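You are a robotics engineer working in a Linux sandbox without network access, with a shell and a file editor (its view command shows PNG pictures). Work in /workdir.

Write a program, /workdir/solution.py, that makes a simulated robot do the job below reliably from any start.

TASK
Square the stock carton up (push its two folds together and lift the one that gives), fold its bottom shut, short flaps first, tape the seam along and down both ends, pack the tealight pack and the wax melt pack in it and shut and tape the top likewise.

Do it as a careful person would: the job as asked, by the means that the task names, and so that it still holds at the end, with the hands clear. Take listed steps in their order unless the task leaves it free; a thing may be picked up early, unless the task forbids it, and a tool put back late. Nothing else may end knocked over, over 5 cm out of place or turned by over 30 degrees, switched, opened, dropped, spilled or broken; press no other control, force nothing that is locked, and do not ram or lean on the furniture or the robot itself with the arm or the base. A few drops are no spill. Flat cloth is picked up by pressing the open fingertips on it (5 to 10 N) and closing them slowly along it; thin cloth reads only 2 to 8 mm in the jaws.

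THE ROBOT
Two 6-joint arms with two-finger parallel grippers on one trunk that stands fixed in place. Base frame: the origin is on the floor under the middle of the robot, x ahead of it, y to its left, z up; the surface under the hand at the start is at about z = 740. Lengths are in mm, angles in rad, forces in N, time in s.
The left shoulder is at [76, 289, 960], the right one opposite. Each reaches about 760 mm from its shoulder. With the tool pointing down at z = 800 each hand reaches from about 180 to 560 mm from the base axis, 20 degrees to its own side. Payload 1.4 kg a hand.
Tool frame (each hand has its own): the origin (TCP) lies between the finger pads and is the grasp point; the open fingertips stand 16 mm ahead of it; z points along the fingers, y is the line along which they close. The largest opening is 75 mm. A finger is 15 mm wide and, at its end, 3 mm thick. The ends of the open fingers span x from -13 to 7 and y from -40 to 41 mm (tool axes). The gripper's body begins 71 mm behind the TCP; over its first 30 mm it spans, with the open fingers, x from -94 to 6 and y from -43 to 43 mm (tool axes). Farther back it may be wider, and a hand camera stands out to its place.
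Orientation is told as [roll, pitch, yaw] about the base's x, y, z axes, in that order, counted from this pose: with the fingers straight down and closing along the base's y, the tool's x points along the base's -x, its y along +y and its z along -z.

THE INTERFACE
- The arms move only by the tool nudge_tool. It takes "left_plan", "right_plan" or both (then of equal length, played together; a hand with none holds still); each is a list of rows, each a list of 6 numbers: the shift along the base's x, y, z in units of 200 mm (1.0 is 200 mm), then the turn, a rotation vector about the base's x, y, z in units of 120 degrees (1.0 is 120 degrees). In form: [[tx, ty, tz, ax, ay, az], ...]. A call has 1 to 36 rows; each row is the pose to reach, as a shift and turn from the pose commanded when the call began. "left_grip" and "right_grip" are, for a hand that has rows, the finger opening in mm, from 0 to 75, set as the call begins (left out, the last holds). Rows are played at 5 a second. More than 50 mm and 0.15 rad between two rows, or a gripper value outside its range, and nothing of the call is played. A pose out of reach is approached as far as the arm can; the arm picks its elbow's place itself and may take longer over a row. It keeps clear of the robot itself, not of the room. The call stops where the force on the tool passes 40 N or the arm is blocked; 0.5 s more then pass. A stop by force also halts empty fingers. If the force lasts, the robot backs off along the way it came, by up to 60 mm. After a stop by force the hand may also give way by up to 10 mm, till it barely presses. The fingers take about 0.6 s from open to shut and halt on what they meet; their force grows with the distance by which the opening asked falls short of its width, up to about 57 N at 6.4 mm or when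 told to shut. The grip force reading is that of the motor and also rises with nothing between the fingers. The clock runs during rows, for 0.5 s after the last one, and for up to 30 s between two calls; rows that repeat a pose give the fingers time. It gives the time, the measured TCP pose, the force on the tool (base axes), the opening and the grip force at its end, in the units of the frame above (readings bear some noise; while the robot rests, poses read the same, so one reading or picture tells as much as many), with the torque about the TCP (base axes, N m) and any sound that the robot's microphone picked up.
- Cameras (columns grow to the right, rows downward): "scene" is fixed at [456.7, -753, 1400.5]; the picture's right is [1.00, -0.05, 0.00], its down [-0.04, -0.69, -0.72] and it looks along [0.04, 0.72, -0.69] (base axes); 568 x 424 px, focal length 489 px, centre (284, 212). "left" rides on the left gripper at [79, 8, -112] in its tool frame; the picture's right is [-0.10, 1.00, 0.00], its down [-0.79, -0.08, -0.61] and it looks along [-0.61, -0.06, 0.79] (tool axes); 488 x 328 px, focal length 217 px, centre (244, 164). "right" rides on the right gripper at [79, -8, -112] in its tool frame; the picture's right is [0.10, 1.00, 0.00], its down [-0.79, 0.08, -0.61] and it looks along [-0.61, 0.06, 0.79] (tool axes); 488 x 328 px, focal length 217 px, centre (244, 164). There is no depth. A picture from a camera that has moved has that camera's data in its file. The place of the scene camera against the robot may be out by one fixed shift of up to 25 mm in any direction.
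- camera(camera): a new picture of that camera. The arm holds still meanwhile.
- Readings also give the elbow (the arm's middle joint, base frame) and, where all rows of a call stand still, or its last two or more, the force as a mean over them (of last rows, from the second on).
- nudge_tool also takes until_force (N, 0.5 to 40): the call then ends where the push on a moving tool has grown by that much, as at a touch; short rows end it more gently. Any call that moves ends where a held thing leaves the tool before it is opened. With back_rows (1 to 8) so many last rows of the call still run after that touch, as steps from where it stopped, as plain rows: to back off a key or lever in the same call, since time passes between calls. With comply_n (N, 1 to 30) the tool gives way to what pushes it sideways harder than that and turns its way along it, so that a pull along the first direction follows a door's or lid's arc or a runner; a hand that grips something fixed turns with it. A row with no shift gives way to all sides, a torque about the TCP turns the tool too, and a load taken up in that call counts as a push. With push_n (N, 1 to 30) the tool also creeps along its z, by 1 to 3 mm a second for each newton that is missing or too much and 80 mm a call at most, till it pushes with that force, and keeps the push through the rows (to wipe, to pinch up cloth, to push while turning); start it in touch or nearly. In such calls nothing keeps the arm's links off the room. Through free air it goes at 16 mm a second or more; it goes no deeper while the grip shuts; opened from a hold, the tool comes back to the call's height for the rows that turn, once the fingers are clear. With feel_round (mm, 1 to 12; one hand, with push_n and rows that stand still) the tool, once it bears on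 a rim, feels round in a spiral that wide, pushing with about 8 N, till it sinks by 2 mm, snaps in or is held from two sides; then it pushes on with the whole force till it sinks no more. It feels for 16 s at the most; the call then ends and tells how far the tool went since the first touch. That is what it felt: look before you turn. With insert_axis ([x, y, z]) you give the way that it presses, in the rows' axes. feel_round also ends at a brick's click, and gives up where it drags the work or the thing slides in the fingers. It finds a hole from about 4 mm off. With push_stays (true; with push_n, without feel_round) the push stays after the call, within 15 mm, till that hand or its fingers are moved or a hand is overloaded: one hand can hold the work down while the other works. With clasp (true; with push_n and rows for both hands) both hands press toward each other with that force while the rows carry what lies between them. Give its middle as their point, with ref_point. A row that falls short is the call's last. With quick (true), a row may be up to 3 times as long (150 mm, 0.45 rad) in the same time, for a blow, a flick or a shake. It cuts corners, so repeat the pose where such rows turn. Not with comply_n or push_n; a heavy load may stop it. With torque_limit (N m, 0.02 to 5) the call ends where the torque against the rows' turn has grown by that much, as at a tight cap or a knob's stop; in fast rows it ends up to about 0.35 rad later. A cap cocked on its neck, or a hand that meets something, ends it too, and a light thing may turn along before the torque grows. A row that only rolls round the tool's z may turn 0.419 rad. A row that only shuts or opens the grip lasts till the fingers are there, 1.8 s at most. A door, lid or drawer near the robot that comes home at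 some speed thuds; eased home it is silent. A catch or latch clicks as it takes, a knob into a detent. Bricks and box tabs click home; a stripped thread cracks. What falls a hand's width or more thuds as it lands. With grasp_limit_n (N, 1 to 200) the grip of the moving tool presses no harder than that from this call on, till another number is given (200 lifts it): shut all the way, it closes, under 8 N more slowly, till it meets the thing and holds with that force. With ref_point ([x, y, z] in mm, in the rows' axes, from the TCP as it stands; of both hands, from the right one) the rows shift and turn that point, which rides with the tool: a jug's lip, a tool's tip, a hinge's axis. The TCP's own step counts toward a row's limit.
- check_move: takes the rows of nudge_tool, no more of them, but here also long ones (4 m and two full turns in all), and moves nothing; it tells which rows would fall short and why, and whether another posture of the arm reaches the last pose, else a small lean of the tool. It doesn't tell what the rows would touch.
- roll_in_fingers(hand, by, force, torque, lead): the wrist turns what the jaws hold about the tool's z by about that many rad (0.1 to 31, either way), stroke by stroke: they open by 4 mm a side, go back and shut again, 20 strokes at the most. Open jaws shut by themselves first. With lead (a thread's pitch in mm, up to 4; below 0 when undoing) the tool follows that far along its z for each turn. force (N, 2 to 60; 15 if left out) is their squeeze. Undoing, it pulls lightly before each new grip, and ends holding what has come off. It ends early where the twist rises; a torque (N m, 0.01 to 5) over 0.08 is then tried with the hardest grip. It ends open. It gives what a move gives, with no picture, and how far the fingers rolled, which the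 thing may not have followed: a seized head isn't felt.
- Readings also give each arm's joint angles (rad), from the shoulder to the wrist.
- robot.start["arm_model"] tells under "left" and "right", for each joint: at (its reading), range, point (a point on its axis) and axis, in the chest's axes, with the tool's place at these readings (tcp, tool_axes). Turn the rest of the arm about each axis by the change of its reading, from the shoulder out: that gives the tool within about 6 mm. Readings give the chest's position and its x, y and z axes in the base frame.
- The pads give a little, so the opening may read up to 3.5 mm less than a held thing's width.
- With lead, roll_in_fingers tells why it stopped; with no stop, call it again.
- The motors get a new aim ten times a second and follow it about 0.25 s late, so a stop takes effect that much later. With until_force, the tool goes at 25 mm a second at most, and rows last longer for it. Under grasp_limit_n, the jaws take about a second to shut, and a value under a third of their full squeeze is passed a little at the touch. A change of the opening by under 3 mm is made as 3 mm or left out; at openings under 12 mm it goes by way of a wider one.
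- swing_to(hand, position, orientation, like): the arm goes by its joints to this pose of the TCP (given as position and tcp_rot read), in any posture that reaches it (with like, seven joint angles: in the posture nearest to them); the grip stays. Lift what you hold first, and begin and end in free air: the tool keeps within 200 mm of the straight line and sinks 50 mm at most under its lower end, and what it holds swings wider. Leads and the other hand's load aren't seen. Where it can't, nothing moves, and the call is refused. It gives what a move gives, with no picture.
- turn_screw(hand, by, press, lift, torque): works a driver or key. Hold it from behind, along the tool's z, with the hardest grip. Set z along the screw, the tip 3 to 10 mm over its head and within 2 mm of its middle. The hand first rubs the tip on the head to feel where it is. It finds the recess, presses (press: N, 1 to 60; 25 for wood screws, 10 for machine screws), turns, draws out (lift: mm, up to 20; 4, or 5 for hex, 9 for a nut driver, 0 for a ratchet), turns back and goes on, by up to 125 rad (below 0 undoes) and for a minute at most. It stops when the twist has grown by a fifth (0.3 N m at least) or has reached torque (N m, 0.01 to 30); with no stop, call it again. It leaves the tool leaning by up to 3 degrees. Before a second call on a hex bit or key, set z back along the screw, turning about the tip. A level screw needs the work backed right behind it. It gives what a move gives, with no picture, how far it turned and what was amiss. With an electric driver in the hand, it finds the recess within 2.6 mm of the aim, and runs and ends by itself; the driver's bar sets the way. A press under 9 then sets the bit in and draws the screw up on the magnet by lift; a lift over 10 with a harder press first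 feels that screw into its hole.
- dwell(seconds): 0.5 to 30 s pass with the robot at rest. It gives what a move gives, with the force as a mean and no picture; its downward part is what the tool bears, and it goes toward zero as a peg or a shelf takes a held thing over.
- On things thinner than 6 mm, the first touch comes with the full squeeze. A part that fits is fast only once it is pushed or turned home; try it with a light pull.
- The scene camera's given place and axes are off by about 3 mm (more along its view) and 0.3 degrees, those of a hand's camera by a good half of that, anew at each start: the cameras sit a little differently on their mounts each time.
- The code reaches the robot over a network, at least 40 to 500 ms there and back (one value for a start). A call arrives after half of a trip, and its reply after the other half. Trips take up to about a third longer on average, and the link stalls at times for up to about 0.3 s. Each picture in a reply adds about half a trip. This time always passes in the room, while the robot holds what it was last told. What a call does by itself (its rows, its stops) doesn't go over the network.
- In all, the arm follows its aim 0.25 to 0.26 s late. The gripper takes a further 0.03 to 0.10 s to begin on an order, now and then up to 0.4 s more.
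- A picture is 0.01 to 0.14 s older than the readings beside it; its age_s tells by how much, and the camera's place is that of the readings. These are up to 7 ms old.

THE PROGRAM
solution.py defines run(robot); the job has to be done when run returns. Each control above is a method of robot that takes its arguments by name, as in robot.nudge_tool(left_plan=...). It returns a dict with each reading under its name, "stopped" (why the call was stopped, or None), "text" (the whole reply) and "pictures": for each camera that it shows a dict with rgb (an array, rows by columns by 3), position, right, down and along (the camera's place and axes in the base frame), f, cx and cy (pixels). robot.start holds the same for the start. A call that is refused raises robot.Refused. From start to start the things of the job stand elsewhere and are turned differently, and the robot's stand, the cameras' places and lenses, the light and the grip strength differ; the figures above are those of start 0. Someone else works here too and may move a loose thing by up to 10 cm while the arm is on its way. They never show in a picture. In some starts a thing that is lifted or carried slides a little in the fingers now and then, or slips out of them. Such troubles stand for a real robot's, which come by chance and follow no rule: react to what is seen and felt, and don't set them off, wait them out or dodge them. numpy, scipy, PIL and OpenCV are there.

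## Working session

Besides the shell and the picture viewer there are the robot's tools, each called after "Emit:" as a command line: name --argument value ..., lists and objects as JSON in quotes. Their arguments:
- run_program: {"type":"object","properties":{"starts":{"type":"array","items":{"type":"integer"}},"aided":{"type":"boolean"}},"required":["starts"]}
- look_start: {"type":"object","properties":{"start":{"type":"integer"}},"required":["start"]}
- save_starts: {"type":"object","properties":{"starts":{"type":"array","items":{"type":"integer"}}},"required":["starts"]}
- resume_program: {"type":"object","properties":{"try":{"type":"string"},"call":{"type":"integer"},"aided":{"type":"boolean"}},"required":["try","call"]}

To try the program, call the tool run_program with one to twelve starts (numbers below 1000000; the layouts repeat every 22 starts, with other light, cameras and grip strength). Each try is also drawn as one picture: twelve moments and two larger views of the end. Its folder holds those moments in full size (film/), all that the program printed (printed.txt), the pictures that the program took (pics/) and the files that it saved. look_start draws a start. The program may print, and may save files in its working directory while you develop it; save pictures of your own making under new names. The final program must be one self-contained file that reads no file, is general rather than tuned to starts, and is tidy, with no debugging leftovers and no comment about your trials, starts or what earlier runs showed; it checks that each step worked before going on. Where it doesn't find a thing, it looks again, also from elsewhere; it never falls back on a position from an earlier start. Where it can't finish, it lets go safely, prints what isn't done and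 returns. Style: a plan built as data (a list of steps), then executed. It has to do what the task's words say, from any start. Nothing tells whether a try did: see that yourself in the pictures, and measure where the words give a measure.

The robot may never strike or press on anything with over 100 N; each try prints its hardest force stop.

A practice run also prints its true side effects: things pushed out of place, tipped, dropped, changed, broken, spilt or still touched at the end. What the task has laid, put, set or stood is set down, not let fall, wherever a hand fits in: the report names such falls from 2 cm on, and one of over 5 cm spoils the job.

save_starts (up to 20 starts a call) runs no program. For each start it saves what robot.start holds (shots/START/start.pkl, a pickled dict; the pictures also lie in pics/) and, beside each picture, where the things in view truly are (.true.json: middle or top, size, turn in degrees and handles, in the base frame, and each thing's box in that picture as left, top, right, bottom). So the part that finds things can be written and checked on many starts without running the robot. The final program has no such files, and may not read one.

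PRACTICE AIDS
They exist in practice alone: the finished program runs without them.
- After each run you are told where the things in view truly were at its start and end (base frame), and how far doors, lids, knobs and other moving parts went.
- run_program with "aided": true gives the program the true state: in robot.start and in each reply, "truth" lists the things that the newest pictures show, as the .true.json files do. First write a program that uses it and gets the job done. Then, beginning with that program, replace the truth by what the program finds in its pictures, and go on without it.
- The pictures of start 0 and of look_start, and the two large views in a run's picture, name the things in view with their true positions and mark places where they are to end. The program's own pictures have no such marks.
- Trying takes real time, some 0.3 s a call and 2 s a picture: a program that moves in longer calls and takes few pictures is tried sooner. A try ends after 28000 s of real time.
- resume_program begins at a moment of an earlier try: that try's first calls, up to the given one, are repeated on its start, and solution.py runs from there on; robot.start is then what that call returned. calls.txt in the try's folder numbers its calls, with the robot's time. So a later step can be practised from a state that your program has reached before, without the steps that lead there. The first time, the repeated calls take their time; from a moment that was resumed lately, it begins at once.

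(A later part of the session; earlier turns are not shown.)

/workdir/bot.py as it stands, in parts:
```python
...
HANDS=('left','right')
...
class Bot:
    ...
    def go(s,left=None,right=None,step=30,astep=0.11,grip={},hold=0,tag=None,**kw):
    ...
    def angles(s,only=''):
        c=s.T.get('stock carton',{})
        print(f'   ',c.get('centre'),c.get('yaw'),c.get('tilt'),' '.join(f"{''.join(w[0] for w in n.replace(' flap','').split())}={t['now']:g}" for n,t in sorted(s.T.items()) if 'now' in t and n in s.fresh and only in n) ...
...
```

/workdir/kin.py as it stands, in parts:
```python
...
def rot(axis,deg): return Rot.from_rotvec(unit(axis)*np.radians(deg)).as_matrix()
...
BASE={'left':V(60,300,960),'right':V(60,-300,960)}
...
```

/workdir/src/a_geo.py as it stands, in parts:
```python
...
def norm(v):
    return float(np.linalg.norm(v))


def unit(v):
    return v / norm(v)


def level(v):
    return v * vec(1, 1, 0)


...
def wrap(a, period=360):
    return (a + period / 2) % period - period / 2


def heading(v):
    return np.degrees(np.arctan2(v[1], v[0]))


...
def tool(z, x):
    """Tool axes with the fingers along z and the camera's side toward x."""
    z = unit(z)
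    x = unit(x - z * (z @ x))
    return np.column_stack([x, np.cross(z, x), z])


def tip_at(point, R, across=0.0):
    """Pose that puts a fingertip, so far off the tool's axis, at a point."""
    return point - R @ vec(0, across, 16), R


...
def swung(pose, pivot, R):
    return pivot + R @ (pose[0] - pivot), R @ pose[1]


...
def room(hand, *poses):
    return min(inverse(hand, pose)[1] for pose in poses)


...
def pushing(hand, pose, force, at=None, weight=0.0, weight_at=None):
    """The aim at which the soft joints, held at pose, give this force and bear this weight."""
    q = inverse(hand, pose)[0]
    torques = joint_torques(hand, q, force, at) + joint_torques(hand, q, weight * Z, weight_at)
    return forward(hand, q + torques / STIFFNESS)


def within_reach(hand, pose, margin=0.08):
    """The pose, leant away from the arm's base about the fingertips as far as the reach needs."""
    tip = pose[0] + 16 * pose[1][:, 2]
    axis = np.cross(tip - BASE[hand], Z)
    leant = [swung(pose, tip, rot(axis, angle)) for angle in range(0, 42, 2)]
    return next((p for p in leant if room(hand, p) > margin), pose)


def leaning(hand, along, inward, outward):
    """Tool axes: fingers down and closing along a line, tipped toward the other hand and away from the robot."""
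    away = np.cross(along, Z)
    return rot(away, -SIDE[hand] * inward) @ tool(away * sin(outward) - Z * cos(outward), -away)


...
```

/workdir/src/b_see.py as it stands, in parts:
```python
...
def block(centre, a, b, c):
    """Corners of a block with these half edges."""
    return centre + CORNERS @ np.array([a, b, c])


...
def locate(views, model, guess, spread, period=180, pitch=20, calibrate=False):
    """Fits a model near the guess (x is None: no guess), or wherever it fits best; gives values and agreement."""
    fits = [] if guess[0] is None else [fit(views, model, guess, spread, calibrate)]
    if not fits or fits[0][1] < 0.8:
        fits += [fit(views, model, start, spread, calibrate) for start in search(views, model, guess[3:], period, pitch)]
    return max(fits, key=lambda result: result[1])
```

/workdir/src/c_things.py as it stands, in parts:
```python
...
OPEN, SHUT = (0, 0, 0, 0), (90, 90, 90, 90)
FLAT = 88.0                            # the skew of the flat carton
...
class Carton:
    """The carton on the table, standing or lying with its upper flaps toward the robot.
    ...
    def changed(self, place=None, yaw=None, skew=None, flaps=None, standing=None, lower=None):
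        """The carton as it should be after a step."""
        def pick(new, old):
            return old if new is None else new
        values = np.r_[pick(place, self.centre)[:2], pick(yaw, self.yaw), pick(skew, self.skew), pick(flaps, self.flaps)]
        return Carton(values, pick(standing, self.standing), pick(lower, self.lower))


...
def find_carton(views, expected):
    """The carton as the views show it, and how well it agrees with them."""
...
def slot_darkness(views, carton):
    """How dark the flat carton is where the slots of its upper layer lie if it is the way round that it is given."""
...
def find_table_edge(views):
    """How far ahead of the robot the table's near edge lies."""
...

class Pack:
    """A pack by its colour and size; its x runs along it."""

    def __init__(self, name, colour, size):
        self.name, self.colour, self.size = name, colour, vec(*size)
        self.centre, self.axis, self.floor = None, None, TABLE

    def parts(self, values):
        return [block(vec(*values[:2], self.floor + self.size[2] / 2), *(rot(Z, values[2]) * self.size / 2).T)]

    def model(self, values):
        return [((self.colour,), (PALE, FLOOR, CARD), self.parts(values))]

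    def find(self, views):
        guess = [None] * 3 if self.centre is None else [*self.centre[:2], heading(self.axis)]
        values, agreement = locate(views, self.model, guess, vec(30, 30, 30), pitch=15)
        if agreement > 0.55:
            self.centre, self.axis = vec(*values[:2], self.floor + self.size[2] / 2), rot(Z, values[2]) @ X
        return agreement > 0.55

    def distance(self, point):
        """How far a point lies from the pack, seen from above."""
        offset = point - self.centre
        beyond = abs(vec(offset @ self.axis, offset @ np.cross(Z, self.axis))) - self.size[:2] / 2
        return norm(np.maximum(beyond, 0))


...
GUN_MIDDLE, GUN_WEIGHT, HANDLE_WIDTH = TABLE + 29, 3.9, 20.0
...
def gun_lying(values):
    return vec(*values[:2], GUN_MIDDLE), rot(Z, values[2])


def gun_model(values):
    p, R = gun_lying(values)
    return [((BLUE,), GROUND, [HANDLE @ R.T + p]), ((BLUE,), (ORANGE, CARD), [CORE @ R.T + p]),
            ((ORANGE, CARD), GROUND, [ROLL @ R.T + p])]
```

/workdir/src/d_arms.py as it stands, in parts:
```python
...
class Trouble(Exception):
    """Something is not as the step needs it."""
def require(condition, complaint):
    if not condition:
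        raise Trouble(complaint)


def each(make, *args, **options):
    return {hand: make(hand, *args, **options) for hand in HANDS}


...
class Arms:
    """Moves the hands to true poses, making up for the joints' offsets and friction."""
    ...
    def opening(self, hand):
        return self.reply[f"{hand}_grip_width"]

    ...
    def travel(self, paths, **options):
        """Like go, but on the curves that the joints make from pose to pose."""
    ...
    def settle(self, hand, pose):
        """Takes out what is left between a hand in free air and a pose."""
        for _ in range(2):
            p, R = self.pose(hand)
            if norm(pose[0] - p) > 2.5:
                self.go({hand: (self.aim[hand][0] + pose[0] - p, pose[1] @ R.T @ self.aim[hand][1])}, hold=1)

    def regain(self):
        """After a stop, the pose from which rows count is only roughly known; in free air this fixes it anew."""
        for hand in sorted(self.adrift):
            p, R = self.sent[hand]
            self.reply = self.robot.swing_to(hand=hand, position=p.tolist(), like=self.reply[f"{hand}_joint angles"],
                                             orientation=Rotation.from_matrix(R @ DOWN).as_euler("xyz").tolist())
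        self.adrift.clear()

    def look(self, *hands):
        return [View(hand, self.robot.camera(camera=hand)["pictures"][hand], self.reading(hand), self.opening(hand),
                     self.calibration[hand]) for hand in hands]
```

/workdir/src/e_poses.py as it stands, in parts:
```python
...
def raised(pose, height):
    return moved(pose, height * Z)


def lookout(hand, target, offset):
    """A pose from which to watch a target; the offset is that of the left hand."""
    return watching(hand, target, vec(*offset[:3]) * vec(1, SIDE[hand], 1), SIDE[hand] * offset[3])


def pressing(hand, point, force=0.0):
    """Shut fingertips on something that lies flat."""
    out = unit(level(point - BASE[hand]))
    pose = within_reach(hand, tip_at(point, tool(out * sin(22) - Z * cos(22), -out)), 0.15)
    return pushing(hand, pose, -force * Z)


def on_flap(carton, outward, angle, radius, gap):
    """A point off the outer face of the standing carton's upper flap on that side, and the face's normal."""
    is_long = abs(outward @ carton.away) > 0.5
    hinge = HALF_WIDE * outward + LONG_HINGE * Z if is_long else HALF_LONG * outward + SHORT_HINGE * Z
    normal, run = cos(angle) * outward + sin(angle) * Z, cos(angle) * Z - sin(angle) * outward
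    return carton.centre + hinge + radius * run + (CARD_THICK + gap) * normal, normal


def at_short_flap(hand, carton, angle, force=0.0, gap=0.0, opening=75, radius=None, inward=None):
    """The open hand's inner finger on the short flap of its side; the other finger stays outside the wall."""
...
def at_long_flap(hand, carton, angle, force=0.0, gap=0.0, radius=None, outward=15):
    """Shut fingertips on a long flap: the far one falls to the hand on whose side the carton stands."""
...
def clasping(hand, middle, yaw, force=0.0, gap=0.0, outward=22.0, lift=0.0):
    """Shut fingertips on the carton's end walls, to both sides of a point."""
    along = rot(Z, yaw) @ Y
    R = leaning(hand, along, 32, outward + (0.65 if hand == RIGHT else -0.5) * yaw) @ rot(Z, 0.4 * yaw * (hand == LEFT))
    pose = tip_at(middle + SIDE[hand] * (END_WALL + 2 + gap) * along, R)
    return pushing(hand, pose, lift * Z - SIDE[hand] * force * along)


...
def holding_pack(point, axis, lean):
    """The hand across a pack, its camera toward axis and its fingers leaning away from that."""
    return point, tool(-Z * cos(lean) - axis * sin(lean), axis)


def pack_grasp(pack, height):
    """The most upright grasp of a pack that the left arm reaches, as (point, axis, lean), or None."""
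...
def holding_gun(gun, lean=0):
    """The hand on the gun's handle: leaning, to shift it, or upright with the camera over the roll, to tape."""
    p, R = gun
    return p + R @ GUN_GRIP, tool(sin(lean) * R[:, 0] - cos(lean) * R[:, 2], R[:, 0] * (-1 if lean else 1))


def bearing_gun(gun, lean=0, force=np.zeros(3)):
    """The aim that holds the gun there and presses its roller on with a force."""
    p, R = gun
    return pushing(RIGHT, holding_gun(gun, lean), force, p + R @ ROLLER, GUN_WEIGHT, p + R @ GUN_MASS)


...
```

```bash
cd /workdir; grep -A12 "^def run" runs/046_start9/solution.py runs/047_start9/solution.py | cut -d- -f2-; grep -B1 -A1 "leant" runs/049_start9/out.txt runs/032_start9/out.txt | cut -c1-200; grep -A14 "^def run" runs/049_start9/solution.py | tail -6; cat runs/049_start9/out.txt | cut -c1-170 | head -32
```

```text
runs/046_start9/solution.py:def run(robot):
    b=Bot(robot,'045_start9'); G=(0,V(-55,-17,-7))
    K=frame(*box(b,['scene','left'])[:2]); c,n,f=K
    b.go(left=[side_pose(K,25,0,2),side_pose(K,25,40),side_pose(K,60,90,side=130)],step=15)
    put_gun(b,G)
    b.go(left=b.arc('left',(c+200*n+110*Z,tool(-n-0.9*Z,x=-Z))),right=b.arc('right',(V(480,-300,1000),tool(V(1,0.5,-1),x=-Z))),grip={'left':75,'right':75})
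    K=frame(*box(b)[:2]); b.save()
    roll2(b,K)
    b.go(**{h:b.arc(h,(V(480,-100-SGN[h]*230,900),tool(V(0.3,SGN[h],-0.8),x=-Z))) for h in HANDS},grip={'left':75,'right':75})
    box(b); b.save()
-
runs/047_start9/solution.py:def run(robot):
    b=Bot(robot,'046_start9'); G=(0,V(-55,-17,-7))
    K=frame(*box(b)[:2]); b.save()
    roll2(b,K)
    b.go(**{h:b.arc(h,(V(480,-100-SGN[h]*230,900),tool(V(0.3,SGN[h],-0.8),x=-Z))) for h in HANDS},grip={'left':75,'right':75})
    box(b); b.save()
runs/049_start9/out.txt-[down] t=392.6 | L (448,-13,784) e(10,-5,15) F(-7,8,4) w45
runs/049_start9/out.txt:     > the left forearm leant on something, up to 8 N
runs/049_start9/out.txt-[open] t=394.1 | L (448,-13,784) e(10,-5,15) F(-5,4,5) w56
runs/049_start9/out.txt:     > the left forearm leant on something, up to 10 N
runs/049_start9/out.txt-  !! out of reach out left 2 of 12 8 [0.82, 1.07, 0.54, 1.58, 1.64, -0.92] [0.79, 0.98, 0.64, 1.54, 1.58, -0.95]
runs/049_start9/out.txt-[out] t=397.1 | L (412,13,947) e(1,-0,-8) F(3,-2,0) w56
runs/049_start9/out.txt:     > the left forearm leant on something, up to 7 N
runs/049_start9/out.txt-[('tealight pack', [457.0, -16.0, 767.0], 76.0, 0), ('wax melt pack', [426.0, 372.0, 758.0], 177.0, 0)]
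--
runs/032_start9/out.txt-[a 125 F 20.0] t=113.6 | R (438,-198,856) e(16,13,14) F(-2,2,4) w0
runs/032_start9/out.txt:     > the right forearm leant on something, up to 5 N
runs/032_start9/out.txt-  box (455,-189,871) u (-0,-100,-0) v (-0,0,-100) a 88.7 n 11 err 1.7 rb=78
--
runs/032_start9/out.txt-[a 115 F 18.0] t=115.6 | R (435,-186,856) e(9,2,6) F(-3,0,0) w0
runs/032_start9/out.txt:     > the right forearm leant on something, up to 5 N
runs/032_start9/out.txt-  box (455,-189,871) u (-0,-100,-0) v (-0,0,-100) a 88.7 n 11 err 1.0 rb=63
    stage(b,'wax melt pack',25,(420,370)); b.look('left')
    if b.T['wax melt pack']['centre'][0]>500: b.T['wax melt pack'].update(centre=[420,370,758],yaw=0)
    put_in(b,'tealight pack',K,30); b.save()
    K=frame(*box(b)[:2]) if 'DRY' not in dir(robot) else K
    put_in(b,'wax melt pack',K,-32); b.save()
    K=frame(*box(b)[:2]) if 'DRY' not in dir(robot) else K
resume 305.8 306.3
  box (516,-103,823) u (-4,-100,0) v (-100,4,0) a 87.8 n 10 err 1.9 bb=90 fb=90
[clear] t=312.2 | L (371,71,984) e(1,1,-0) F(4,-2,1) w75 | R (371,-270,992) e(1,0,7) F(5,-0,3) w75
  box (516,-103,823) u (-4,-100,0) v (-100,4,0) a 87.8 n 12 err 1.7 bb=90 fb=90 lb=91 rb=93
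[before] t=316.5 | L (368,14,833) e(1,-1,-0) F(2,-2,1) w50 | R (360,-208,842) e(2,0,8) F(0,-2,4) w50
[in] t=318.1 | L (412,14,820) e(0,0,2) F(-4,2,1) w50 | R (406,-209,826) e(3,1,7) F(-2,0,4) w50
[pinch] t=319.9 | L (418,10,827) e(7,-4,8) F(-2,2,2) w3 | R (406,-210,824) e(3,-1,6) F(-3,-0,1) w2
  box (548,-106,829) u (-1,-100,-4) v (-100,2,-2) a 87.8 n 12 err 1.5 bb=90 fb=90 lb=91 rb=93 rt=3
[half] t=323.8 | L (390,77,946) e(6,-3,4) F(-3,3,-1) w2 | R (373,-146,944) e(-6,-5,2) F(-7,-2,-4) w2
  box (475,-40,844) u (-6,-100,-3) v (-70,2,72) a 87.8 n 12 err 1.7 bb=90 fb=90 lb=90 rb=92
[light] t=325.4 | L (388,79,946) e(5,-2,3) F(-4,2,-1) w3
[back] t=328.4 | L (383,80,942) e(-2,0,-3) F(3,-3,-1) w3
[firm] t=329.8 | L (383,80,943) e(-1,0,-2) F(3,-2,-0) w2
  box (473,-30,849) u (-3,-100,-7) v (-69,-3,72) a 87.8 n 12 err 2.0 bb=90 fb=90 lb=90 rb=92
[light] t=331.4 | R (376,-142,946) e(-4,-1,4) F(-3,-1,-2) w3
[stopped stopped in row 9 (right hand): the held thing left the tool; the commanded pose is now the measured one] t=334.1 | R (383,-141,951) e(2,-0,5) F(0,-1,-1) w0
[firm] t=335.5 | R (383,-140,951) e(-0,0,0) F(2,1,0) w0
  box (480,-26,847) u (1,-99,-11) v (-70,-9,71) a 87.8 n 12 err 1.8 bb=90 fb=90 lb=90 rb=92
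[full] t=338.1 | L (404,139,929) e(1,-1,-3) F(-5,1,-2) w2 | R (402,-80,932) e(0,1,0) F(-6,-3,-3) w0
  box (403,27,796) u (-9,-100,-0) v (-3,-0,100) a 87.8 n 12 err 1.6 bb=90 fb=90 lb=90 rb=91
[set] t=340.0 | L (410,139,924) e(9,-3,25) F(0,-1,16) w2 | R (404,-77,905) e(4,5,6) F(0,1,4) w0
  box (405,26,793) u (-9,-100,-0) v (-0,0,100) a 87.8 n 12 err 1.6 bb=90 fb=90 lb=90 rb=91 rt=-4
[spread] t=342.8 | L (417,151,923) e(17,-9,22) F(-5,2,3) w2 | R (402,-93,908) e(2,8,8) F(-4,-1,0) w0
[clear] t=345.8 | L (400,166,960) e(-0,-13,2) F(-4,-4,-4) w41 | R (399,-105,962) e(-1,14,4) F(-1,4,-3) w40
  box (409,-6,793) u (-17,-99,0) v (-0,0,100) a 87.7 n 12 err 1.6 bb=90 fb=90 lb=90 lt=-9 rb=90 rt=-10
 settled pack {'left': '(0,-0,2)'}
[shut] t=360.8 | L (617,222,765) e(0,3,-3) F(7,-1,0) w54
[lift] t=362.7 | L (614,224,794) e(-3,1,-8) F(-3,0,-4) w53
[down] t=365.7 | L (426,372,768) e(6,2,7) F(-2,-0,10) w54
 settled pack {'left': '(-1,-0,-3)'}
[shut] t=381.6 | L (401,261,763) e(-3,-0,-7) F(1,-1,-0) w46
[lift] t=383.0 | L (402,261,799) e(2,-1,-5) F(1,1,-2) w46
```

```bash
cd /workdir; cat > src/f_job.py <<'E'


# ---------------------------------------------------------------- the job

# Camera offsets from what is watched (x, y, z, roll), given for the left hand.
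LOOKOUTS = [(-170, 230, 290, 0), (-230, 170, 240, 20), (-60, 280, 300, -10)]
SURVEY = [{LEFT: ((520, 130), (-220, 150, 340, 0)), RIGHT: ((480, -330), (-200, 170, 340, 0))},
          {LEFT: ((480, -120), (-70, 330, 290, -20)), RIGHT: ((500, -520), (-190, -40, 330, 30))},
          {LEFT: ((540, 60), (-260, 130, 260, 50)), RIGHT: ((480, -180), (-70, 330, 290, -20))},
          {LEFT: ((480, -60), (-190, 230, 330, -30)), RIGHT: ((480, -250), (-230, 200, 250, 50))}]
FLAT_PLACE = vec(520, -120, TABLE)
PACK_GRIP = 16.0


class Job:
    """What is known of the things on the table, and how they are found and carried."""

    def __init__(self, robot):
        self.arms = Arms(robot)
        self.packs = {"tealight": Pack("tealight pack", YELLOW, (125, 46, 40)),
                      "wax melt": Pack("wax melt pack", TEAL, (95, 54, 36))}
        self.carton = self.gun = self.gun_home = self.edge = self.set_down = None

    def watch(self, target, offset, hands=HANDS, **options):
        self.arms.travel({hand: lookout(hand, target, offset) for hand in hands}, **options)
        self.arms.regain()
        return self.arms.look(*hands)

    def survey(self):
        """Finds everything on the table, and from the same pictures how the arms and cameras are off."""
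        self.arms.travel({hand: within_reach(hand, raised(self.arms.aim[hand], 30)) for hand in HANDS})
        self.arms.regain()
        self.arms.calibration, views = {hand: np.zeros(9) for hand in HANDS}, []
        for spots in SURVEY:
            self.arms.travel({hand: lookout(hand, vec(*spot, TABLE), offset) for hand, (spot, offset) in spots.items()},
                             grip=75, hold=1)
            views += self.arms.look(*HANDS)

        def recalibrate(corrections):
            for hand, correction in zip(HANDS, corrections.reshape(2, 9)):
                self.arms.calibration[hand] = correction
            for view in views:
                view.place(self.arms.calibration[view.hand])

        flat, firm = Carton([0, 0, 0, FLAT, *OPEN], False, OPEN), [1] * 5
        values, agreement = locate(views, flat.model, [None, *flat.values[1:]], vec(30, 30, 15, *firm), calibrate=True)
        require(agreement > GOOD_FIT, "the flat carton is not to be seen")
        recalibrate(values[8:])
        flat = Carton(values[:8], False, OPEN)
        flat = max(flat, flat.changed(yaw=wrap(flat.yaw + 180)), key=lambda carton: slot_darkness(views, carton))
        tealight, wax = self.packs.values()
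        require(tealight.find(views) and wax.find(views), "a pack is not to be seen")
        self.gun = None
        require(self.find_gun(views), "the tape gun is not to be seen")

        def everything(v):
            return flat.model(v[:8]) + tealight.model(v[8:11]) + wax.model(v[11:14]) + gun_model(v[14:17])

        recalibrate(np.zeros(18))
        guess, spread = np.r_[flat.values, tealight.values, wax.values, self.gun], vec(9, 9, 3, *firm, *[9, 9, 3] * 3)
        values = fit(views, everything, guess, spread, calibrate=True)[0]
        recalibrate(values[17:])
        self.carton, self.edge = Carton(values[:8], False, OPEN), find_table_edge(views)
        tealight.values, wax.values, self.gun = values[8:17].reshape(3, 3)
        self.gun_home = None

    def see_carton(self, *expected):
        """Looks from both sides, and from elsewhere if need be, for the carton in one of these states."""
        expected, views = expected or (self.carton,), []
        for offset in LOOKOUTS:
            views += self.watch(expected[0].centre, offset)
            for state in expected:
                carton, agreement = find_carton(views, state)
                if agreement > GOOD_FIT:
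                    self.carton = carton
                    return views
        raise Trouble("the carton is not to be seen as it should be")

    def confirm_carton(self, *hands):
        """A last look, just before the hands touch it, that the carton is still where it was."""
        carton, agreement = find_carton(self.arms.look(*hands or HANDS), self.carton)
        shift = norm(level(carton.centre - self.carton.centre)) + 2 * abs(wrap(carton.yaw - self.carton.yaw, 180))
        require(shift < 25 or agreement < GOOD_FIT, "the carton has been moved")

    # ------------------------------------------------------------ the packs

    def see_pack(self, pack):
        views = []
        for offset in [(-170, 60, 300, 0)] + LOOKOUTS:
            views += self.watch(pack.centre, offset, [LEFT])
            if pack.find(views):
                return
        raise Trouble(f"the {pack.name} is not to be seen")

    def pull_nearer(self, pack):
        """Draws a pack that is out of reach toward the arm by one end, with a fingertip on its top."""
        out = unit(level(pack.centre - BASE[LEFT]))
        end = -np.copysign(pack.size[0] / 2 - 20, pack.axis @ out) * pack.axis
        point = pack.centre + end - 6 * out + pack.size[2] / 2 * Z
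        self.arms.travel({LEFT: pressing(LEFT, point + 45 * Z)}, grip=0)
        self.arms.go({LEFT: [pressing(LEFT, point + 8 * Z)] + [pressing(LEFT, point - d * out, 9) for d in (0, 0, 50, 100)]
                      + [pressing(LEFT, point - 100 * out + height * Z) for height in (0, 60)]}, step=12)
        pack.values = pack.values - 80 * out
        self.see_pack(pack)

    def take_pack(self, pack, height):
        """Grasps a pack with the TCP at this height and lifts it; gives the grasp as (point, axis, lean)."""
        arms = self.arms
        for _ in range(6):
            grasp = pack_grasp(pack, height)
            if grasp is None:
                self.pull_nearer(pack)
                continue
            pose, before = holding_pack(*grasp), pack.centre
            arms.travel({LEFT: [within_reach(LEFT, raised(pose, 150)), raised(pose, 70)]}, grip=75, hold=1)
            if not pack.find(arms.look(LEFT)):
                self.see_pack(pack)
            elif norm(pack.centre - before) < 15 and pack_grasp(pack, height):
                break
        else:
            raise Trouble(f"the {pack.name} can't be reached")
        point, axis, lean = pack_grasp(pack, height)
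        pose = holding_pack(point, axis, lean)
        arms.go({LEFT: [raised(pose, 45), pose]}, step=20, hold=1)
        arms.settle(LEFT, pose)
        arms.grip([LEFT], 0, PACK_GRIP, hold=5)
        self.set_down = lambda: self.lower_pack(pack, point, axis, lean)
        require(abs(arms.opening(LEFT) - pack.size[1]) < 7, f"the {pack.name} is not in the fingers")
        arms.go({LEFT: pushing(LEFT, raised(pose, 45), 2 * Z)}, step=15)
        return point, axis, lean

    def lower_pack(self, pack, point, axis, lean):
        pose = holding_pack(point, axis, lean)
        self.arms.travel({LEFT: pushing(LEFT, raised(pose, 45), 2 * Z)})
        self.arms.go({LEFT: raised(pose, -1)}, step=12, hold=1)
        self.arms.grip([LEFT], 75)
        self.set_down = None
        self.arms.go({LEFT: raised(pose, 70)})

    def set_packs_aside(self):
        """Lays the packs side by side at the left, clear of the carton's way and within easy reach."""
        slots = [vec(max(self.edge + 85, 400), y, TABLE) for y in (420, 330)]
        packs = sorted(self.packs.values(), key=lambda pack: norm(level(pack.centre - BASE[LEFT])))
        for pack, other in zip(packs, packs[::-1]):
            if min(norm(level(pack.centre - slot)) for slot in slots) < 25 and abs(pack.axis @ X) > 0.95:
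                continue
            slot = max(slots, key=lambda slot: min(55, *(other.distance(slot + a * X) for a in (-60, 0, 60))))
            point, axis, lean = self.take_pack(pack, TABLE + 27)
            self.lower_pack(pack, slot - (point - pack.centre) @ axis * X + 27 * Z, -X, lean)
            pack.values = vec(*slot[:2], 0)
            if not pack.find(self.arms.look(LEFT)):
                self.see_pack(pack)
            require(norm(level(pack.centre - slot)) < 25, f"the {pack.name} is not where it was laid")

    # ------------------------------------------------------------ the tape gun

    def find_gun(self, views):
        values, agreement = locate(views, gun_model, [None] * 3 if self.gun is None else self.gun, vec(30, 30, 15), 360, 15)
        if agreement > 0.55:
            self.gun = values
        return agreement > 0.55

    def see_gun(self):
        views = []
        for offset in [(-170, -30, 300, 0)] + LOOKOUTS:
            views += self.watch(gun_lying(self.gun)[0], offset, [RIGHT])
            if self.find_gun(views):
                return
        raise Trouble("the tape gun is not to be seen")

    def take_gun(self, lean):
        arms = self.arms
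        for _ in range(4):
            before = self.gun
            arms.travel({RIGHT: within_reach(RIGHT, raised(holding_gun(gun_lying(before), lean), 100))}, grip=60, hold=1)
            if not self.find_gun(arms.look(RIGHT)):
                self.see_gun()
            elif norm(self.gun[:2] - before[:2]) < 15:
                break
        else:
            raise Trouble("the tape gun doesn't stay put")
        place, gun = self.gun, gun_lying(self.gun)
        pose = holding_gun(gun, lean)
        require(room(RIGHT, pose) > 0, "the tape gun can't be taken where it lies")
        arms.go({RIGHT: [raised(pose, 50), pose]}, step=20, hold=1)
        arms.settle(RIGHT, pose)
        arms.grip([RIGHT], 0)
        self.set_down = lambda: self.lay_gun(place, lean)
        require(abs(arms.opening(RIGHT) - HANDLE_WIDTH) < 5, "the tape gun is not in the fingers")
        arms.go({RIGHT: bearing_gun(raised(gun, 35 if lean else 90), lean)}, step=15)

    def lay_gun(self, place, lean):
        gun = gun_lying(place)
        self.arms.travel({RIGHT: bearing_gun(raised(gun, 35 if lean else 110), lean)}, step=30)
        self.arms.go({RIGHT: [bearing_gun(raised(gun, 12), lean), raised(holding_gun(gun, lean), -2)]}, step=12, hold=1)
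        self.arms.grip([RIGHT], 60)
        self.gun, self.set_down = np.array(place), None
        self.arms.go({RIGHT: within_reach(RIGHT, raised(holding_gun(gun, lean), 100))})
        if not self.find_gun(self.arms.look(RIGHT)):
            self.see_gun()

    def shift_gun(self, place):
        def off():
            return norm(self.gun[:2] - place[:2]) + 2 * abs(wrap(self.gun[2] - place[2]))

        if off() > 25:
            ends = gun_lying(self.gun), gun_lying(place)
            lean = next((a for a in (20, 30) if room(RIGHT, *(raised(holding_gun(g, a), 40) for g in ends)) > 0.15), 40)
            self.take_gun(lean)
            if self.gun_home is None:
                self.gun_home = self.gun
            self.lay_gun(place, lean)
            require(off() < 35, "the tape gun is not where it was laid")

    def ready_gun(self):
        """Turns the gun so that the hand can take it the way round that taping needs."""
        self.shift_gun(vec(max(420, self.edge + 80), -500, 50))

    def return_gun(self):
        if self.gun_home is not None:
            self.shift_gun(self.gun_home)
E
python3 - <<'E'
s=open('/workdir/src/c_things.py').read()
a=s.index('class Pack:'); b=s.index('    def distance(self, point):')
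s=s[:a]+'''class Pack:
    """A pack by its colour and size, lying at values = (x, y, heading of its length)."""

    def __init__(self, name, colour, size):
        self.name, self.colour, self.size = name, colour, vec(*size)
        self.values, self.floor = [None] * 3, TABLE

    @property
    def centre(self):
        return vec(*self.values[:2], self.floor + self.size[2] / 2)

    @property
    def axis(self):
        return rot(Z, self.values[2]) @ X

    def model(self, values):
        body = block(vec(*values[:2], self.floor + self.size[2] / 2), *(rot(Z, values[2]) * self.size / 2).T)
        return [((self.colour,), (PALE, FLOOR, CARD), [body])]

    def find(self, views):
        values, agreement = locate(views, self.model, self.values, vec(30, 30, 30), pitch=15)
        if agreement > 0.55:
            self.values = values
        return agreement > 0.55

'''+s[b:]
open('/workdir/src/c_things.py','w').write(s)
E
```

```text
(no output)
```

```bash
cd /workdir; cat > src/g_carton.py <<'E'

    # ------------------------------------------------------------ squaring up and turning

    def slide_flat(self):
        """Slides the flat carton under two fingertips until it lies straight before the robot."""
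        for _ in range(6):
            self.see_carton()
            centre, yaw, goal = level(self.carton.centre) + TABLE * Z, wrap(self.carton.yaw), FLAT_PLACE.copy()
            if abs(yaw) < 5 and norm(centre - goal) < 22:
                return
            turn = -np.clip(yaw, -50, 50)
            if abs(yaw) > 50:
                goal[0] = min(goal[0], self.edge + 245)
            lead = np.clip(0.4 * (goal - centre)[1], 0, 60) * (abs(yaw) < 45) * self.carton.along

            def tip(hand, share, height, force=0.0):
                offset = rot(Z, turn * share) @ (lead + rot(Z, -turn / 2) @ (100 * SIDE[hand] * Y))
                return pressing(hand, centre + (goal - centre) * share + offset + height * Z, force)

            self.arms.travel(each(tip, 0, 80), grip=0)
            self.confirm_carton()
            self.arms.go(each(lambda hand: [tip(hand, 0, 25), tip(hand, 0, 9, 7)]), step=15, hold=1)
            self.arms.go(each(lambda hand: [tip(hand, share, 9, 7) for share in np.linspace(0.2, 1.05, 5)]), step=15, hold=1)
            self.arms.go(each(lambda hand: [tip(hand, 1, 25), tip(hand, 1, 130)]))
            self.carton = self.carton.changed(place=goal, yaw=yaw + turn)
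        raise Trouble("the carton doesn't slide into place")

    def square_up(self):
        """Pushes the two folds together, lifts the right one, and bends it past square so that it stays."""
        if self.carton.skew > 70:
            self.slide_flat()
        arms, carton = self.arms, self.carton
        right, away, start = -carton.along, carton.away, 90 - carton.skew
        fixed = level(carton.centre) - (HALF_LONG + HALF_WIDE * sin(carton.skew)) * right + TABLE * Z
        stop = tool(1.1 * right + 0.1 * away - Z, -away)

        def fold(angle):
            return fixed + (222 + 160 * cos(angle)) * right + 160 * sin(angle) * Z

        def lifter(point, angle):
            overhang = np.interp(angle, (0, 45, 90, 135), (0, 0.32, 0.32, 0))
            return tip_at(point, tool(overhang * right + 0.4 * away - Z, -away))

        def squeezing(stages):
            lines = [(angle, force * unit(fold(angle) - fixed)) for angle, force in stages]
            return {LEFT: [pushing(LEFT, tip_at(fixed, stop), level(push) - 2 * Z) for _, push in lines],
                    RIGHT: [pushing(RIGHT, lifter(fold(angle) - 4 * Z, angle), -push) for angle, push in lines]}

        first = start * (start > 20)
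        arms.travel({LEFT: tip_at(fixed - 25 * right + 100 * Z, stop), RIGHT: lifter(fold(first) + 20 * right + 100 * Z, 0)},
                    grip=0)
        self.confirm_carton()
        arms.go({LEFT: tip_at(fixed - 15 * right - 2 * Z, stop), RIGHT: lifter(fold(first) + 18 * right - 2 * Z, 0)}, step=15)
        if not first:
            for stages in ([(0, 5), (0, 12)], [(6, 18), (12, 27)]):
                arms.go(squeezing(stages), step=10, hold=1)
        stages = [(25, 16), (40, 11), (60, 8), (80, 7), (100, 7), (115, 8), (128, 9), (138, 10)]
        arms.go(squeezing([(angle, force) for angle, force in stages if angle > first]), step=10, hold=5)
        paths = squeezing([(120, 4), (100, 0)])
        paths[LEFT][1:] = [tip_at(fixed - out * right + up * Z, stop) for out, up in ((30, 10), (70, 40), (70, 120))]
        paths[RIGHT] += [lifter(fold(80) + 25 * right + 5 * Z, 0), lifter(fold(80) + 70 * right - 40 * away + 40 * Z, 0)]
        arms.go(paths, step=15)
        self.see_carton(*[carton.changed(place=fixed + (HALF_LONG + HALF_WIDE * sin(skew)) * right, skew=skew)
                          for skew in (2, 45, FLAT)])
        require(abs(self.carton.skew) < 12, "the carton is not square")

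    def stand_up(self, x, y):
        """Pinches both short flaps of the lying carton and rolls it till it stands with them on top."""
        arms, carton = self.arms, self.carton
        if carton.standing:
            return
        foot = TOP_WALL if carton.lower == SHUT else FLAP_REACH
        goal = vec(max(x, self.edge + 98), y, 0)
        start = level(carton.centre) + max(5, min(570, self.edge + 325) - carton.centre[0]) * carton.away

        def pinch(hand, roll, dip, reach, height=0.0, lift=0.0, centre=start):
            turn = rot(Z, -carton.yaw * roll / 90) @ rot(carton.along, roll)
            middle = centre + (goal - centre) * roll / 90 + (TABLE + SIDE_WALL * cos(roll) + foot * sin(roll) + height) * Z
            p = middle + turn @ (SIDE[hand] * (HALF_LONG + CARD_THICK / 2) * carton.along - reach * carton.away - 5 * Z)
            return pushing(hand, (p, turn @ tool(carton.away * cos(dip) - Z * sin(dip), -Z)), lift * Z)

        def shut(*hands):
            arms.grip(hands, 0)
            require(all(arms.opening(hand) > 1 for hand in hands), "a flap is not in the fingers")

        here, lift = level(carton.centre), 1.0
        arms.travel(each(pinch, 0, 50, 165, 130, centre=here), grip=50)
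        self.confirm_carton()
        arms.travel(each(pinch, 0, 30, 156, 15, centre=here))
        arms.go(each(lambda hand: [pinch(hand, 0, 26, 132, centre=here), pinch(hand, 0, 17, 124)]), step=10, hold=1)
        shut(*HANDS)
        arms.go(each(lambda hand: [pinch(hand, roll, 17, 126, 8, lift) for roll in (0, 10, 20, 30, 45)]), step=15, hold=1)
        for hand in HANDS:
            arms.grip([hand], 16)
            arms.go({hand: [pinch(hand, 45, -5, 122, 5), pinch(hand, 45, -28, 106, 4)]}, turn=0.08, hold=1, brushing=True)
            shut(hand)
        arms.go(each(lambda hand: [pinch(hand, roll, -28, 106, 12, lift) for roll in (50, 60, 70, 80, 90)]), step=15, hold=1)
        arms.go(each(pinch, 90, -28, 106, -2), step=8, hold=1)
        arms.grip(HANDS, 40)
        arms.go(each(lambda hand: [pinch(hand, 90, -28, 150), pinch(hand, 90, -35, 180)]), brushing=True)
        self.see_carton(carton.changed(place=goal, yaw=0, standing=True), carton)
        require(self.carton.standing, "the carton doesn't stand")

    def clasp(self, middle, yaw):
        """Sets a fingertip on each end wall, to both sides of a point."""
        self.arms.travel(each(clasping, middle + 110 * Z, yaw, gap=50, outward=28), grip=0)
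        self.confirm_carton()
        self.arms.go(each(lambda hand: [clasping(hand, middle, yaw, gap=gap) for gap in (22, 5)]))
        self.arms.go(each(clasping, middle, yaw, CLASP), step=10)

    def turn_to(self, x, y, yaw):
        """Slides and turns the standing carton between two fingertips."""
        for _ in range(3):
            carton = self.carton
            goal = vec(max(x, self.edge + 92), y, carton.centre[2])
            if abs(carton.yaw - yaw) < 6 and norm(carton.centre - goal) < 25:
                return

            def tips(hand, share, force=0.0, gap=0.0):
                middle = carton.centre + (goal - carton.centre) * share + 10 * Z
                return clasping(hand, middle, carton.yaw + (yaw - carton.yaw) * share, force, gap)

            self.clasp(carton.centre + 10 * Z, carton.yaw)
            self.arms.go(each(lambda hand: [tips(hand, share, CLASP) for share in np.linspace(0.125, 1.03, 8)]),
                         step=12, turn=0.07, hold=1)
            self.arms.go(each(lambda hand: [tips(hand, 1), tips(hand, 1, gap=22)]), step=12)
            self.arms.go(each(clasping, goal + 110 * Z - 40 * rot(Z, yaw) @ X, yaw, gap=50, outward=32))
            self.see_carton(carton.changed(place=goal, yaw=yaw))
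        require(abs(self.carton.yaw - yaw) < 10, "the carton doesn't turn")

    def lay_down(self):
        """Rolls the carton away over its far edge, clasped near its taped end, till its open end faces the robot."""
        carton = self.carton
        if not carton.standing:
            return
        hold = vec(-SIDE_WALL - 58, 0, FLAP_REACH + 10)
        first, last = level(carton.centre) + SIDE_WALL * carton.away, vec(530 - FLAP_REACH, -60, 0)

        def tips(hand, roll, force=CLASP, gap=0.0, height=0.0):
            yaw = carton.yaw * (1 - roll / 90)
            pivot = first + (last - first) * roll / 90 + (TABLE + height + np.interp(roll, (0, 35, 90), (0, 5, -2))) * Z
            middle = pivot + rot(Z, yaw) @ rot(Y, roll) @ hold
            return clasping(hand, middle, yaw, force, gap, 22 + roll / 7, 0.5 * (force > 0))

        self.clasp(first + TABLE * Z + rot(Z, carton.yaw) @ hold, carton.yaw)
        self.arms.go(each(lambda hand: [tips(hand, roll) for roll in range(10, 91, 10)]), step=10, hold=2)
        self.arms.go(each(lambda hand: [tips(hand, 90, 0), tips(hand, 90, 0, 25), tips(hand, 90, 0, 50, 80)]), step=15)
        self.see_carton(carton.changed(last + FLAP_REACH * X, 0, flaps=OPEN, standing=False, lower=SHUT), carton)
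        require(not self.carton.standing, "the carton doesn't lie down")

    # ------------------------------------------------------------ flaps

    def bend_short_flaps(self, hands, angles):
        """Pinches the upright short flaps and bends them about their creases."""
        carton = self.carton

        def pinch(hand, angle, above=0.0):
            hinge = carton.centre + SIDE[hand] * HALF_LONG * carton.along + SHORT_HINGE * Z
            p = hinge + SIDE[hand] * CARD_THICK / 2 * carton.along + (68 + above) * Z
            return swung((p, leaning(hand, carton.along, 0, 25)), hinge, rot(carton.away, SIDE[hand] * angle))

        self.arms.go({hand: pinch(hand, 0) for hand in hands}, step=15, hold=1)
        self.arms.grip(hands, 0)
        require(all(self.arms.opening(hand) > 1 for hand in hands), "a flap is not in the fingers")
        self.arms.go({hand: [pinch(hand, angle) for angle in angles] for hand in hands}, brushing=True)
        self.arms.grip(hands, 40)
        self.arms.go({hand: pinch(hand, angles[-1] * 0.8, 50) for hand in hands}, brushing=True)

    def above_short_flap(self, hand):
        point = self.carton.centre + SIDE[hand] * HALF_LONG * self.carton.along + (FLAP_REACH + 45) * Z
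        return point, leaning(hand, self.carton.along, 0, 28)

    def crease(self, hands, start, end):
        """Folds short flaps in and squeezes them toward their walls, far enough to spring back to about level."""
        def flaps(angles, force, opening=75):
            return {hand: [at_short_flap(hand, self.carton, a, min(force, 1 + (a - start) / 4.5), opening=opening)
                           for a in angles] for hand in hands}

        self.arms.go(flaps([*np.linspace(start, 55, 5), 70, 85, 100, 115], 5.5), step=12, hold=1)
        for angle, force, opening in [(130, 3, 55), (150, 2, 35), (165, 1, 20)] if end > 140 else [(end, 5, 55)]:
            self.arms.go(flaps([angle], force, opening), step=8, hold=2, grip=opening, brushing=True)

    def leave_short_flaps(self, hands):
        def path(hand):
            return [at_short_flap(hand, self.carton, 90), at_short_flap(hand, self.carton, 60, gap=15),
                    at_short_flap(hand, self.carton, 0, gap=20, radius=100)]

        self.arms.go({hand: at_short_flap(hand, self.carton, 122) for hand in hands}, step=10, grip=75, brushing=True)
        self.arms.go({hand: path(hand) for hand in hands}, brushing=True)

    def fold_bottom_short_flaps(self):
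        """The open tube shears at a touch, so the first flap is bent in by a pinch, and then wedges it."""
        arms, carton = self.arms, self.carton

        def backstop(gap):
            point = on_flap(carton, carton.along, 0, -20, gap)[0]
            return tip_at(point, leaning(LEFT, carton.along, 50, 25))

        arms.travel({LEFT: at_short_flap(LEFT, carton, 0, gap=50, opening=0, radius=105, inward=25),
                     RIGHT: self.above_short_flap(RIGHT)}, grip={LEFT: 0, RIGHT: 45})
        self.confirm_carton()
        arms.go({LEFT: [backstop(40), backstop(6)]})
        if carton.flaps[1] < 20:
            self.bend_short_flaps([RIGHT], (15, 30, 44))
        arms.go({RIGHT: at_short_flap(RIGHT, carton, 10, gap=20, radius=110)})
        arms.go({RIGHT: at_short_flap(RIGHT, carton, 15, gap=15)}, grip=75, hold=1)
        self.crease([RIGHT], 18, 165)
        arms.go({LEFT: [backstop(40), at_short_flap(LEFT, carton, 0, gap=20)]}, grip=75)
        self.crease([LEFT], 0, 165)
        for hand in (RIGHT, LEFT):
            self.leave_short_flaps([hand])
        self.see_carton(carton.changed(flaps=(90, 90, *carton.flaps[2:])))
        require(min(self.carton.flaps[:2]) > 70, "the short flaps are not folded in")

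    def fold_top_short_flaps(self):
        carton = self.carton
        self.arms.travel(each(at_short_flap, carton, -15, gap=25, radius=115), grip=75)
        self.confirm_carton()
        self.arms.go(each(at_short_flap, carton, -15, gap=20))
        self.crease(HANDS, -10, 135)
        self.leave_short_flaps(HANDS)
        self.see_carton(carton.changed(flaps=(75, 75, *carton.flaps[2:])))
        require(min(self.carton.flaps[:2]) > 55, "the short flaps are not folded in")

    def fold_long_flaps(self):
        """Both at once, so that their pushes cancel."""
        arms, carton = self.arms, self.carton
        arms.travel(each(at_long_flap, carton, 0, gap=22, radius=110, outward=28), grip=0)
        self.confirm_carton()
        arms.go(each(at_long_flap, carton, 0, gap=22, radius=66, outward=22))
        stages = [(angle, np.interp(angle, (0, 20, 75, 90), (1, 6, 7, 10))) for angle in range(0, 91, 15)]
        arms.go(each(lambda hand: [at_long_flap(hand, carton, *stage) for stage in stages]), step=12, hold=2)
        arms.go(each(lambda hand: [at_long_flap(hand, carton, 70, gap=10, radius=50),
                                   at_long_flap(hand, carton, 45, gap=35, radius=70),
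                                   at_long_flap(hand, carton, 30, gap=45, radius=100, outward=28)]))
        self.see_carton(carton.changed(flaps=(90, 90, 47, 47)))
        require(min(self.carton.flaps[2:]) > 30, "the long flaps are not folded in")

    # ------------------------------------------------------------ packing

    def spread_short_flaps(self):
        self.arms.travel(each(self.above_short_flap), grip=45)
        self.confirm_carton()
        self.bend_short_flaps(HANDS, (-12, -24, -35, -18))
        self.see_carton(self.carton.changed(flaps=(-12, -12, 0, 0)))

    def put_in(self, name, aside):
        """Sets a pack on the carton's floor, along it and this far beyond its middle."""
        arms, pack = self.arms, self.packs[name]
        grip_height = pack.size[2] - 5
        point, axis, lean = self.take_pack(pack, TABLE + grip_height)
        require(lean < 15, f"the {pack.name} is not held upright")
        carton, floor = self.carton, TABLE + 2 * CARD_THICK

        def carrying(height, aside=0.0, along=3.0, extra=0.0, weight=2.0):
            p = level(carton.centre) + aside * carton.away + along * carton.along + (floor + grip_height + height) * Z
            pose = swung(holding_pack(p, carton.along, lean - 5 + extra), p, rot(carton.along, -aside / 5))
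            return pushing(LEFT, pose, weight * Z)

        arms.travel({LEFT: [carrying(185, along=230, extra=15), carrying(185, along=20, extra=14)]}, step=30)
        self.confirm_carton(LEFT)
        arms.go({LEFT: [carrying(120), carrying(50), carrying(45, aside)]}, step=15)
        arms.go({LEFT: carrying(0, aside, weight=0)}, step=10, hold=1)
        arms.grip([LEFT], pack.size[1] + 12)
        self.set_down = None
        pack.values, pack.floor = vec(*(carton.centre + aside * carton.away)[:2], heading(carton.along)), floor
        arms.go({LEFT: [carrying(50, aside, weight=0), carrying(60, weight=0), carrying(120, weight=0),
                        carrying(175, along=20, extra=14, weight=0)]}, step=20, brushing=True)
        require(pack.find(arms.look(LEFT)), f"the {pack.name} is not in the carton")
        self.see_carton()
E
sed -i 's/^PACK_GRIP = 16.0/PACK_GRIP, CLASP = 16.0, 9.0/' src/f_job.py
```

```text
(no output)
```

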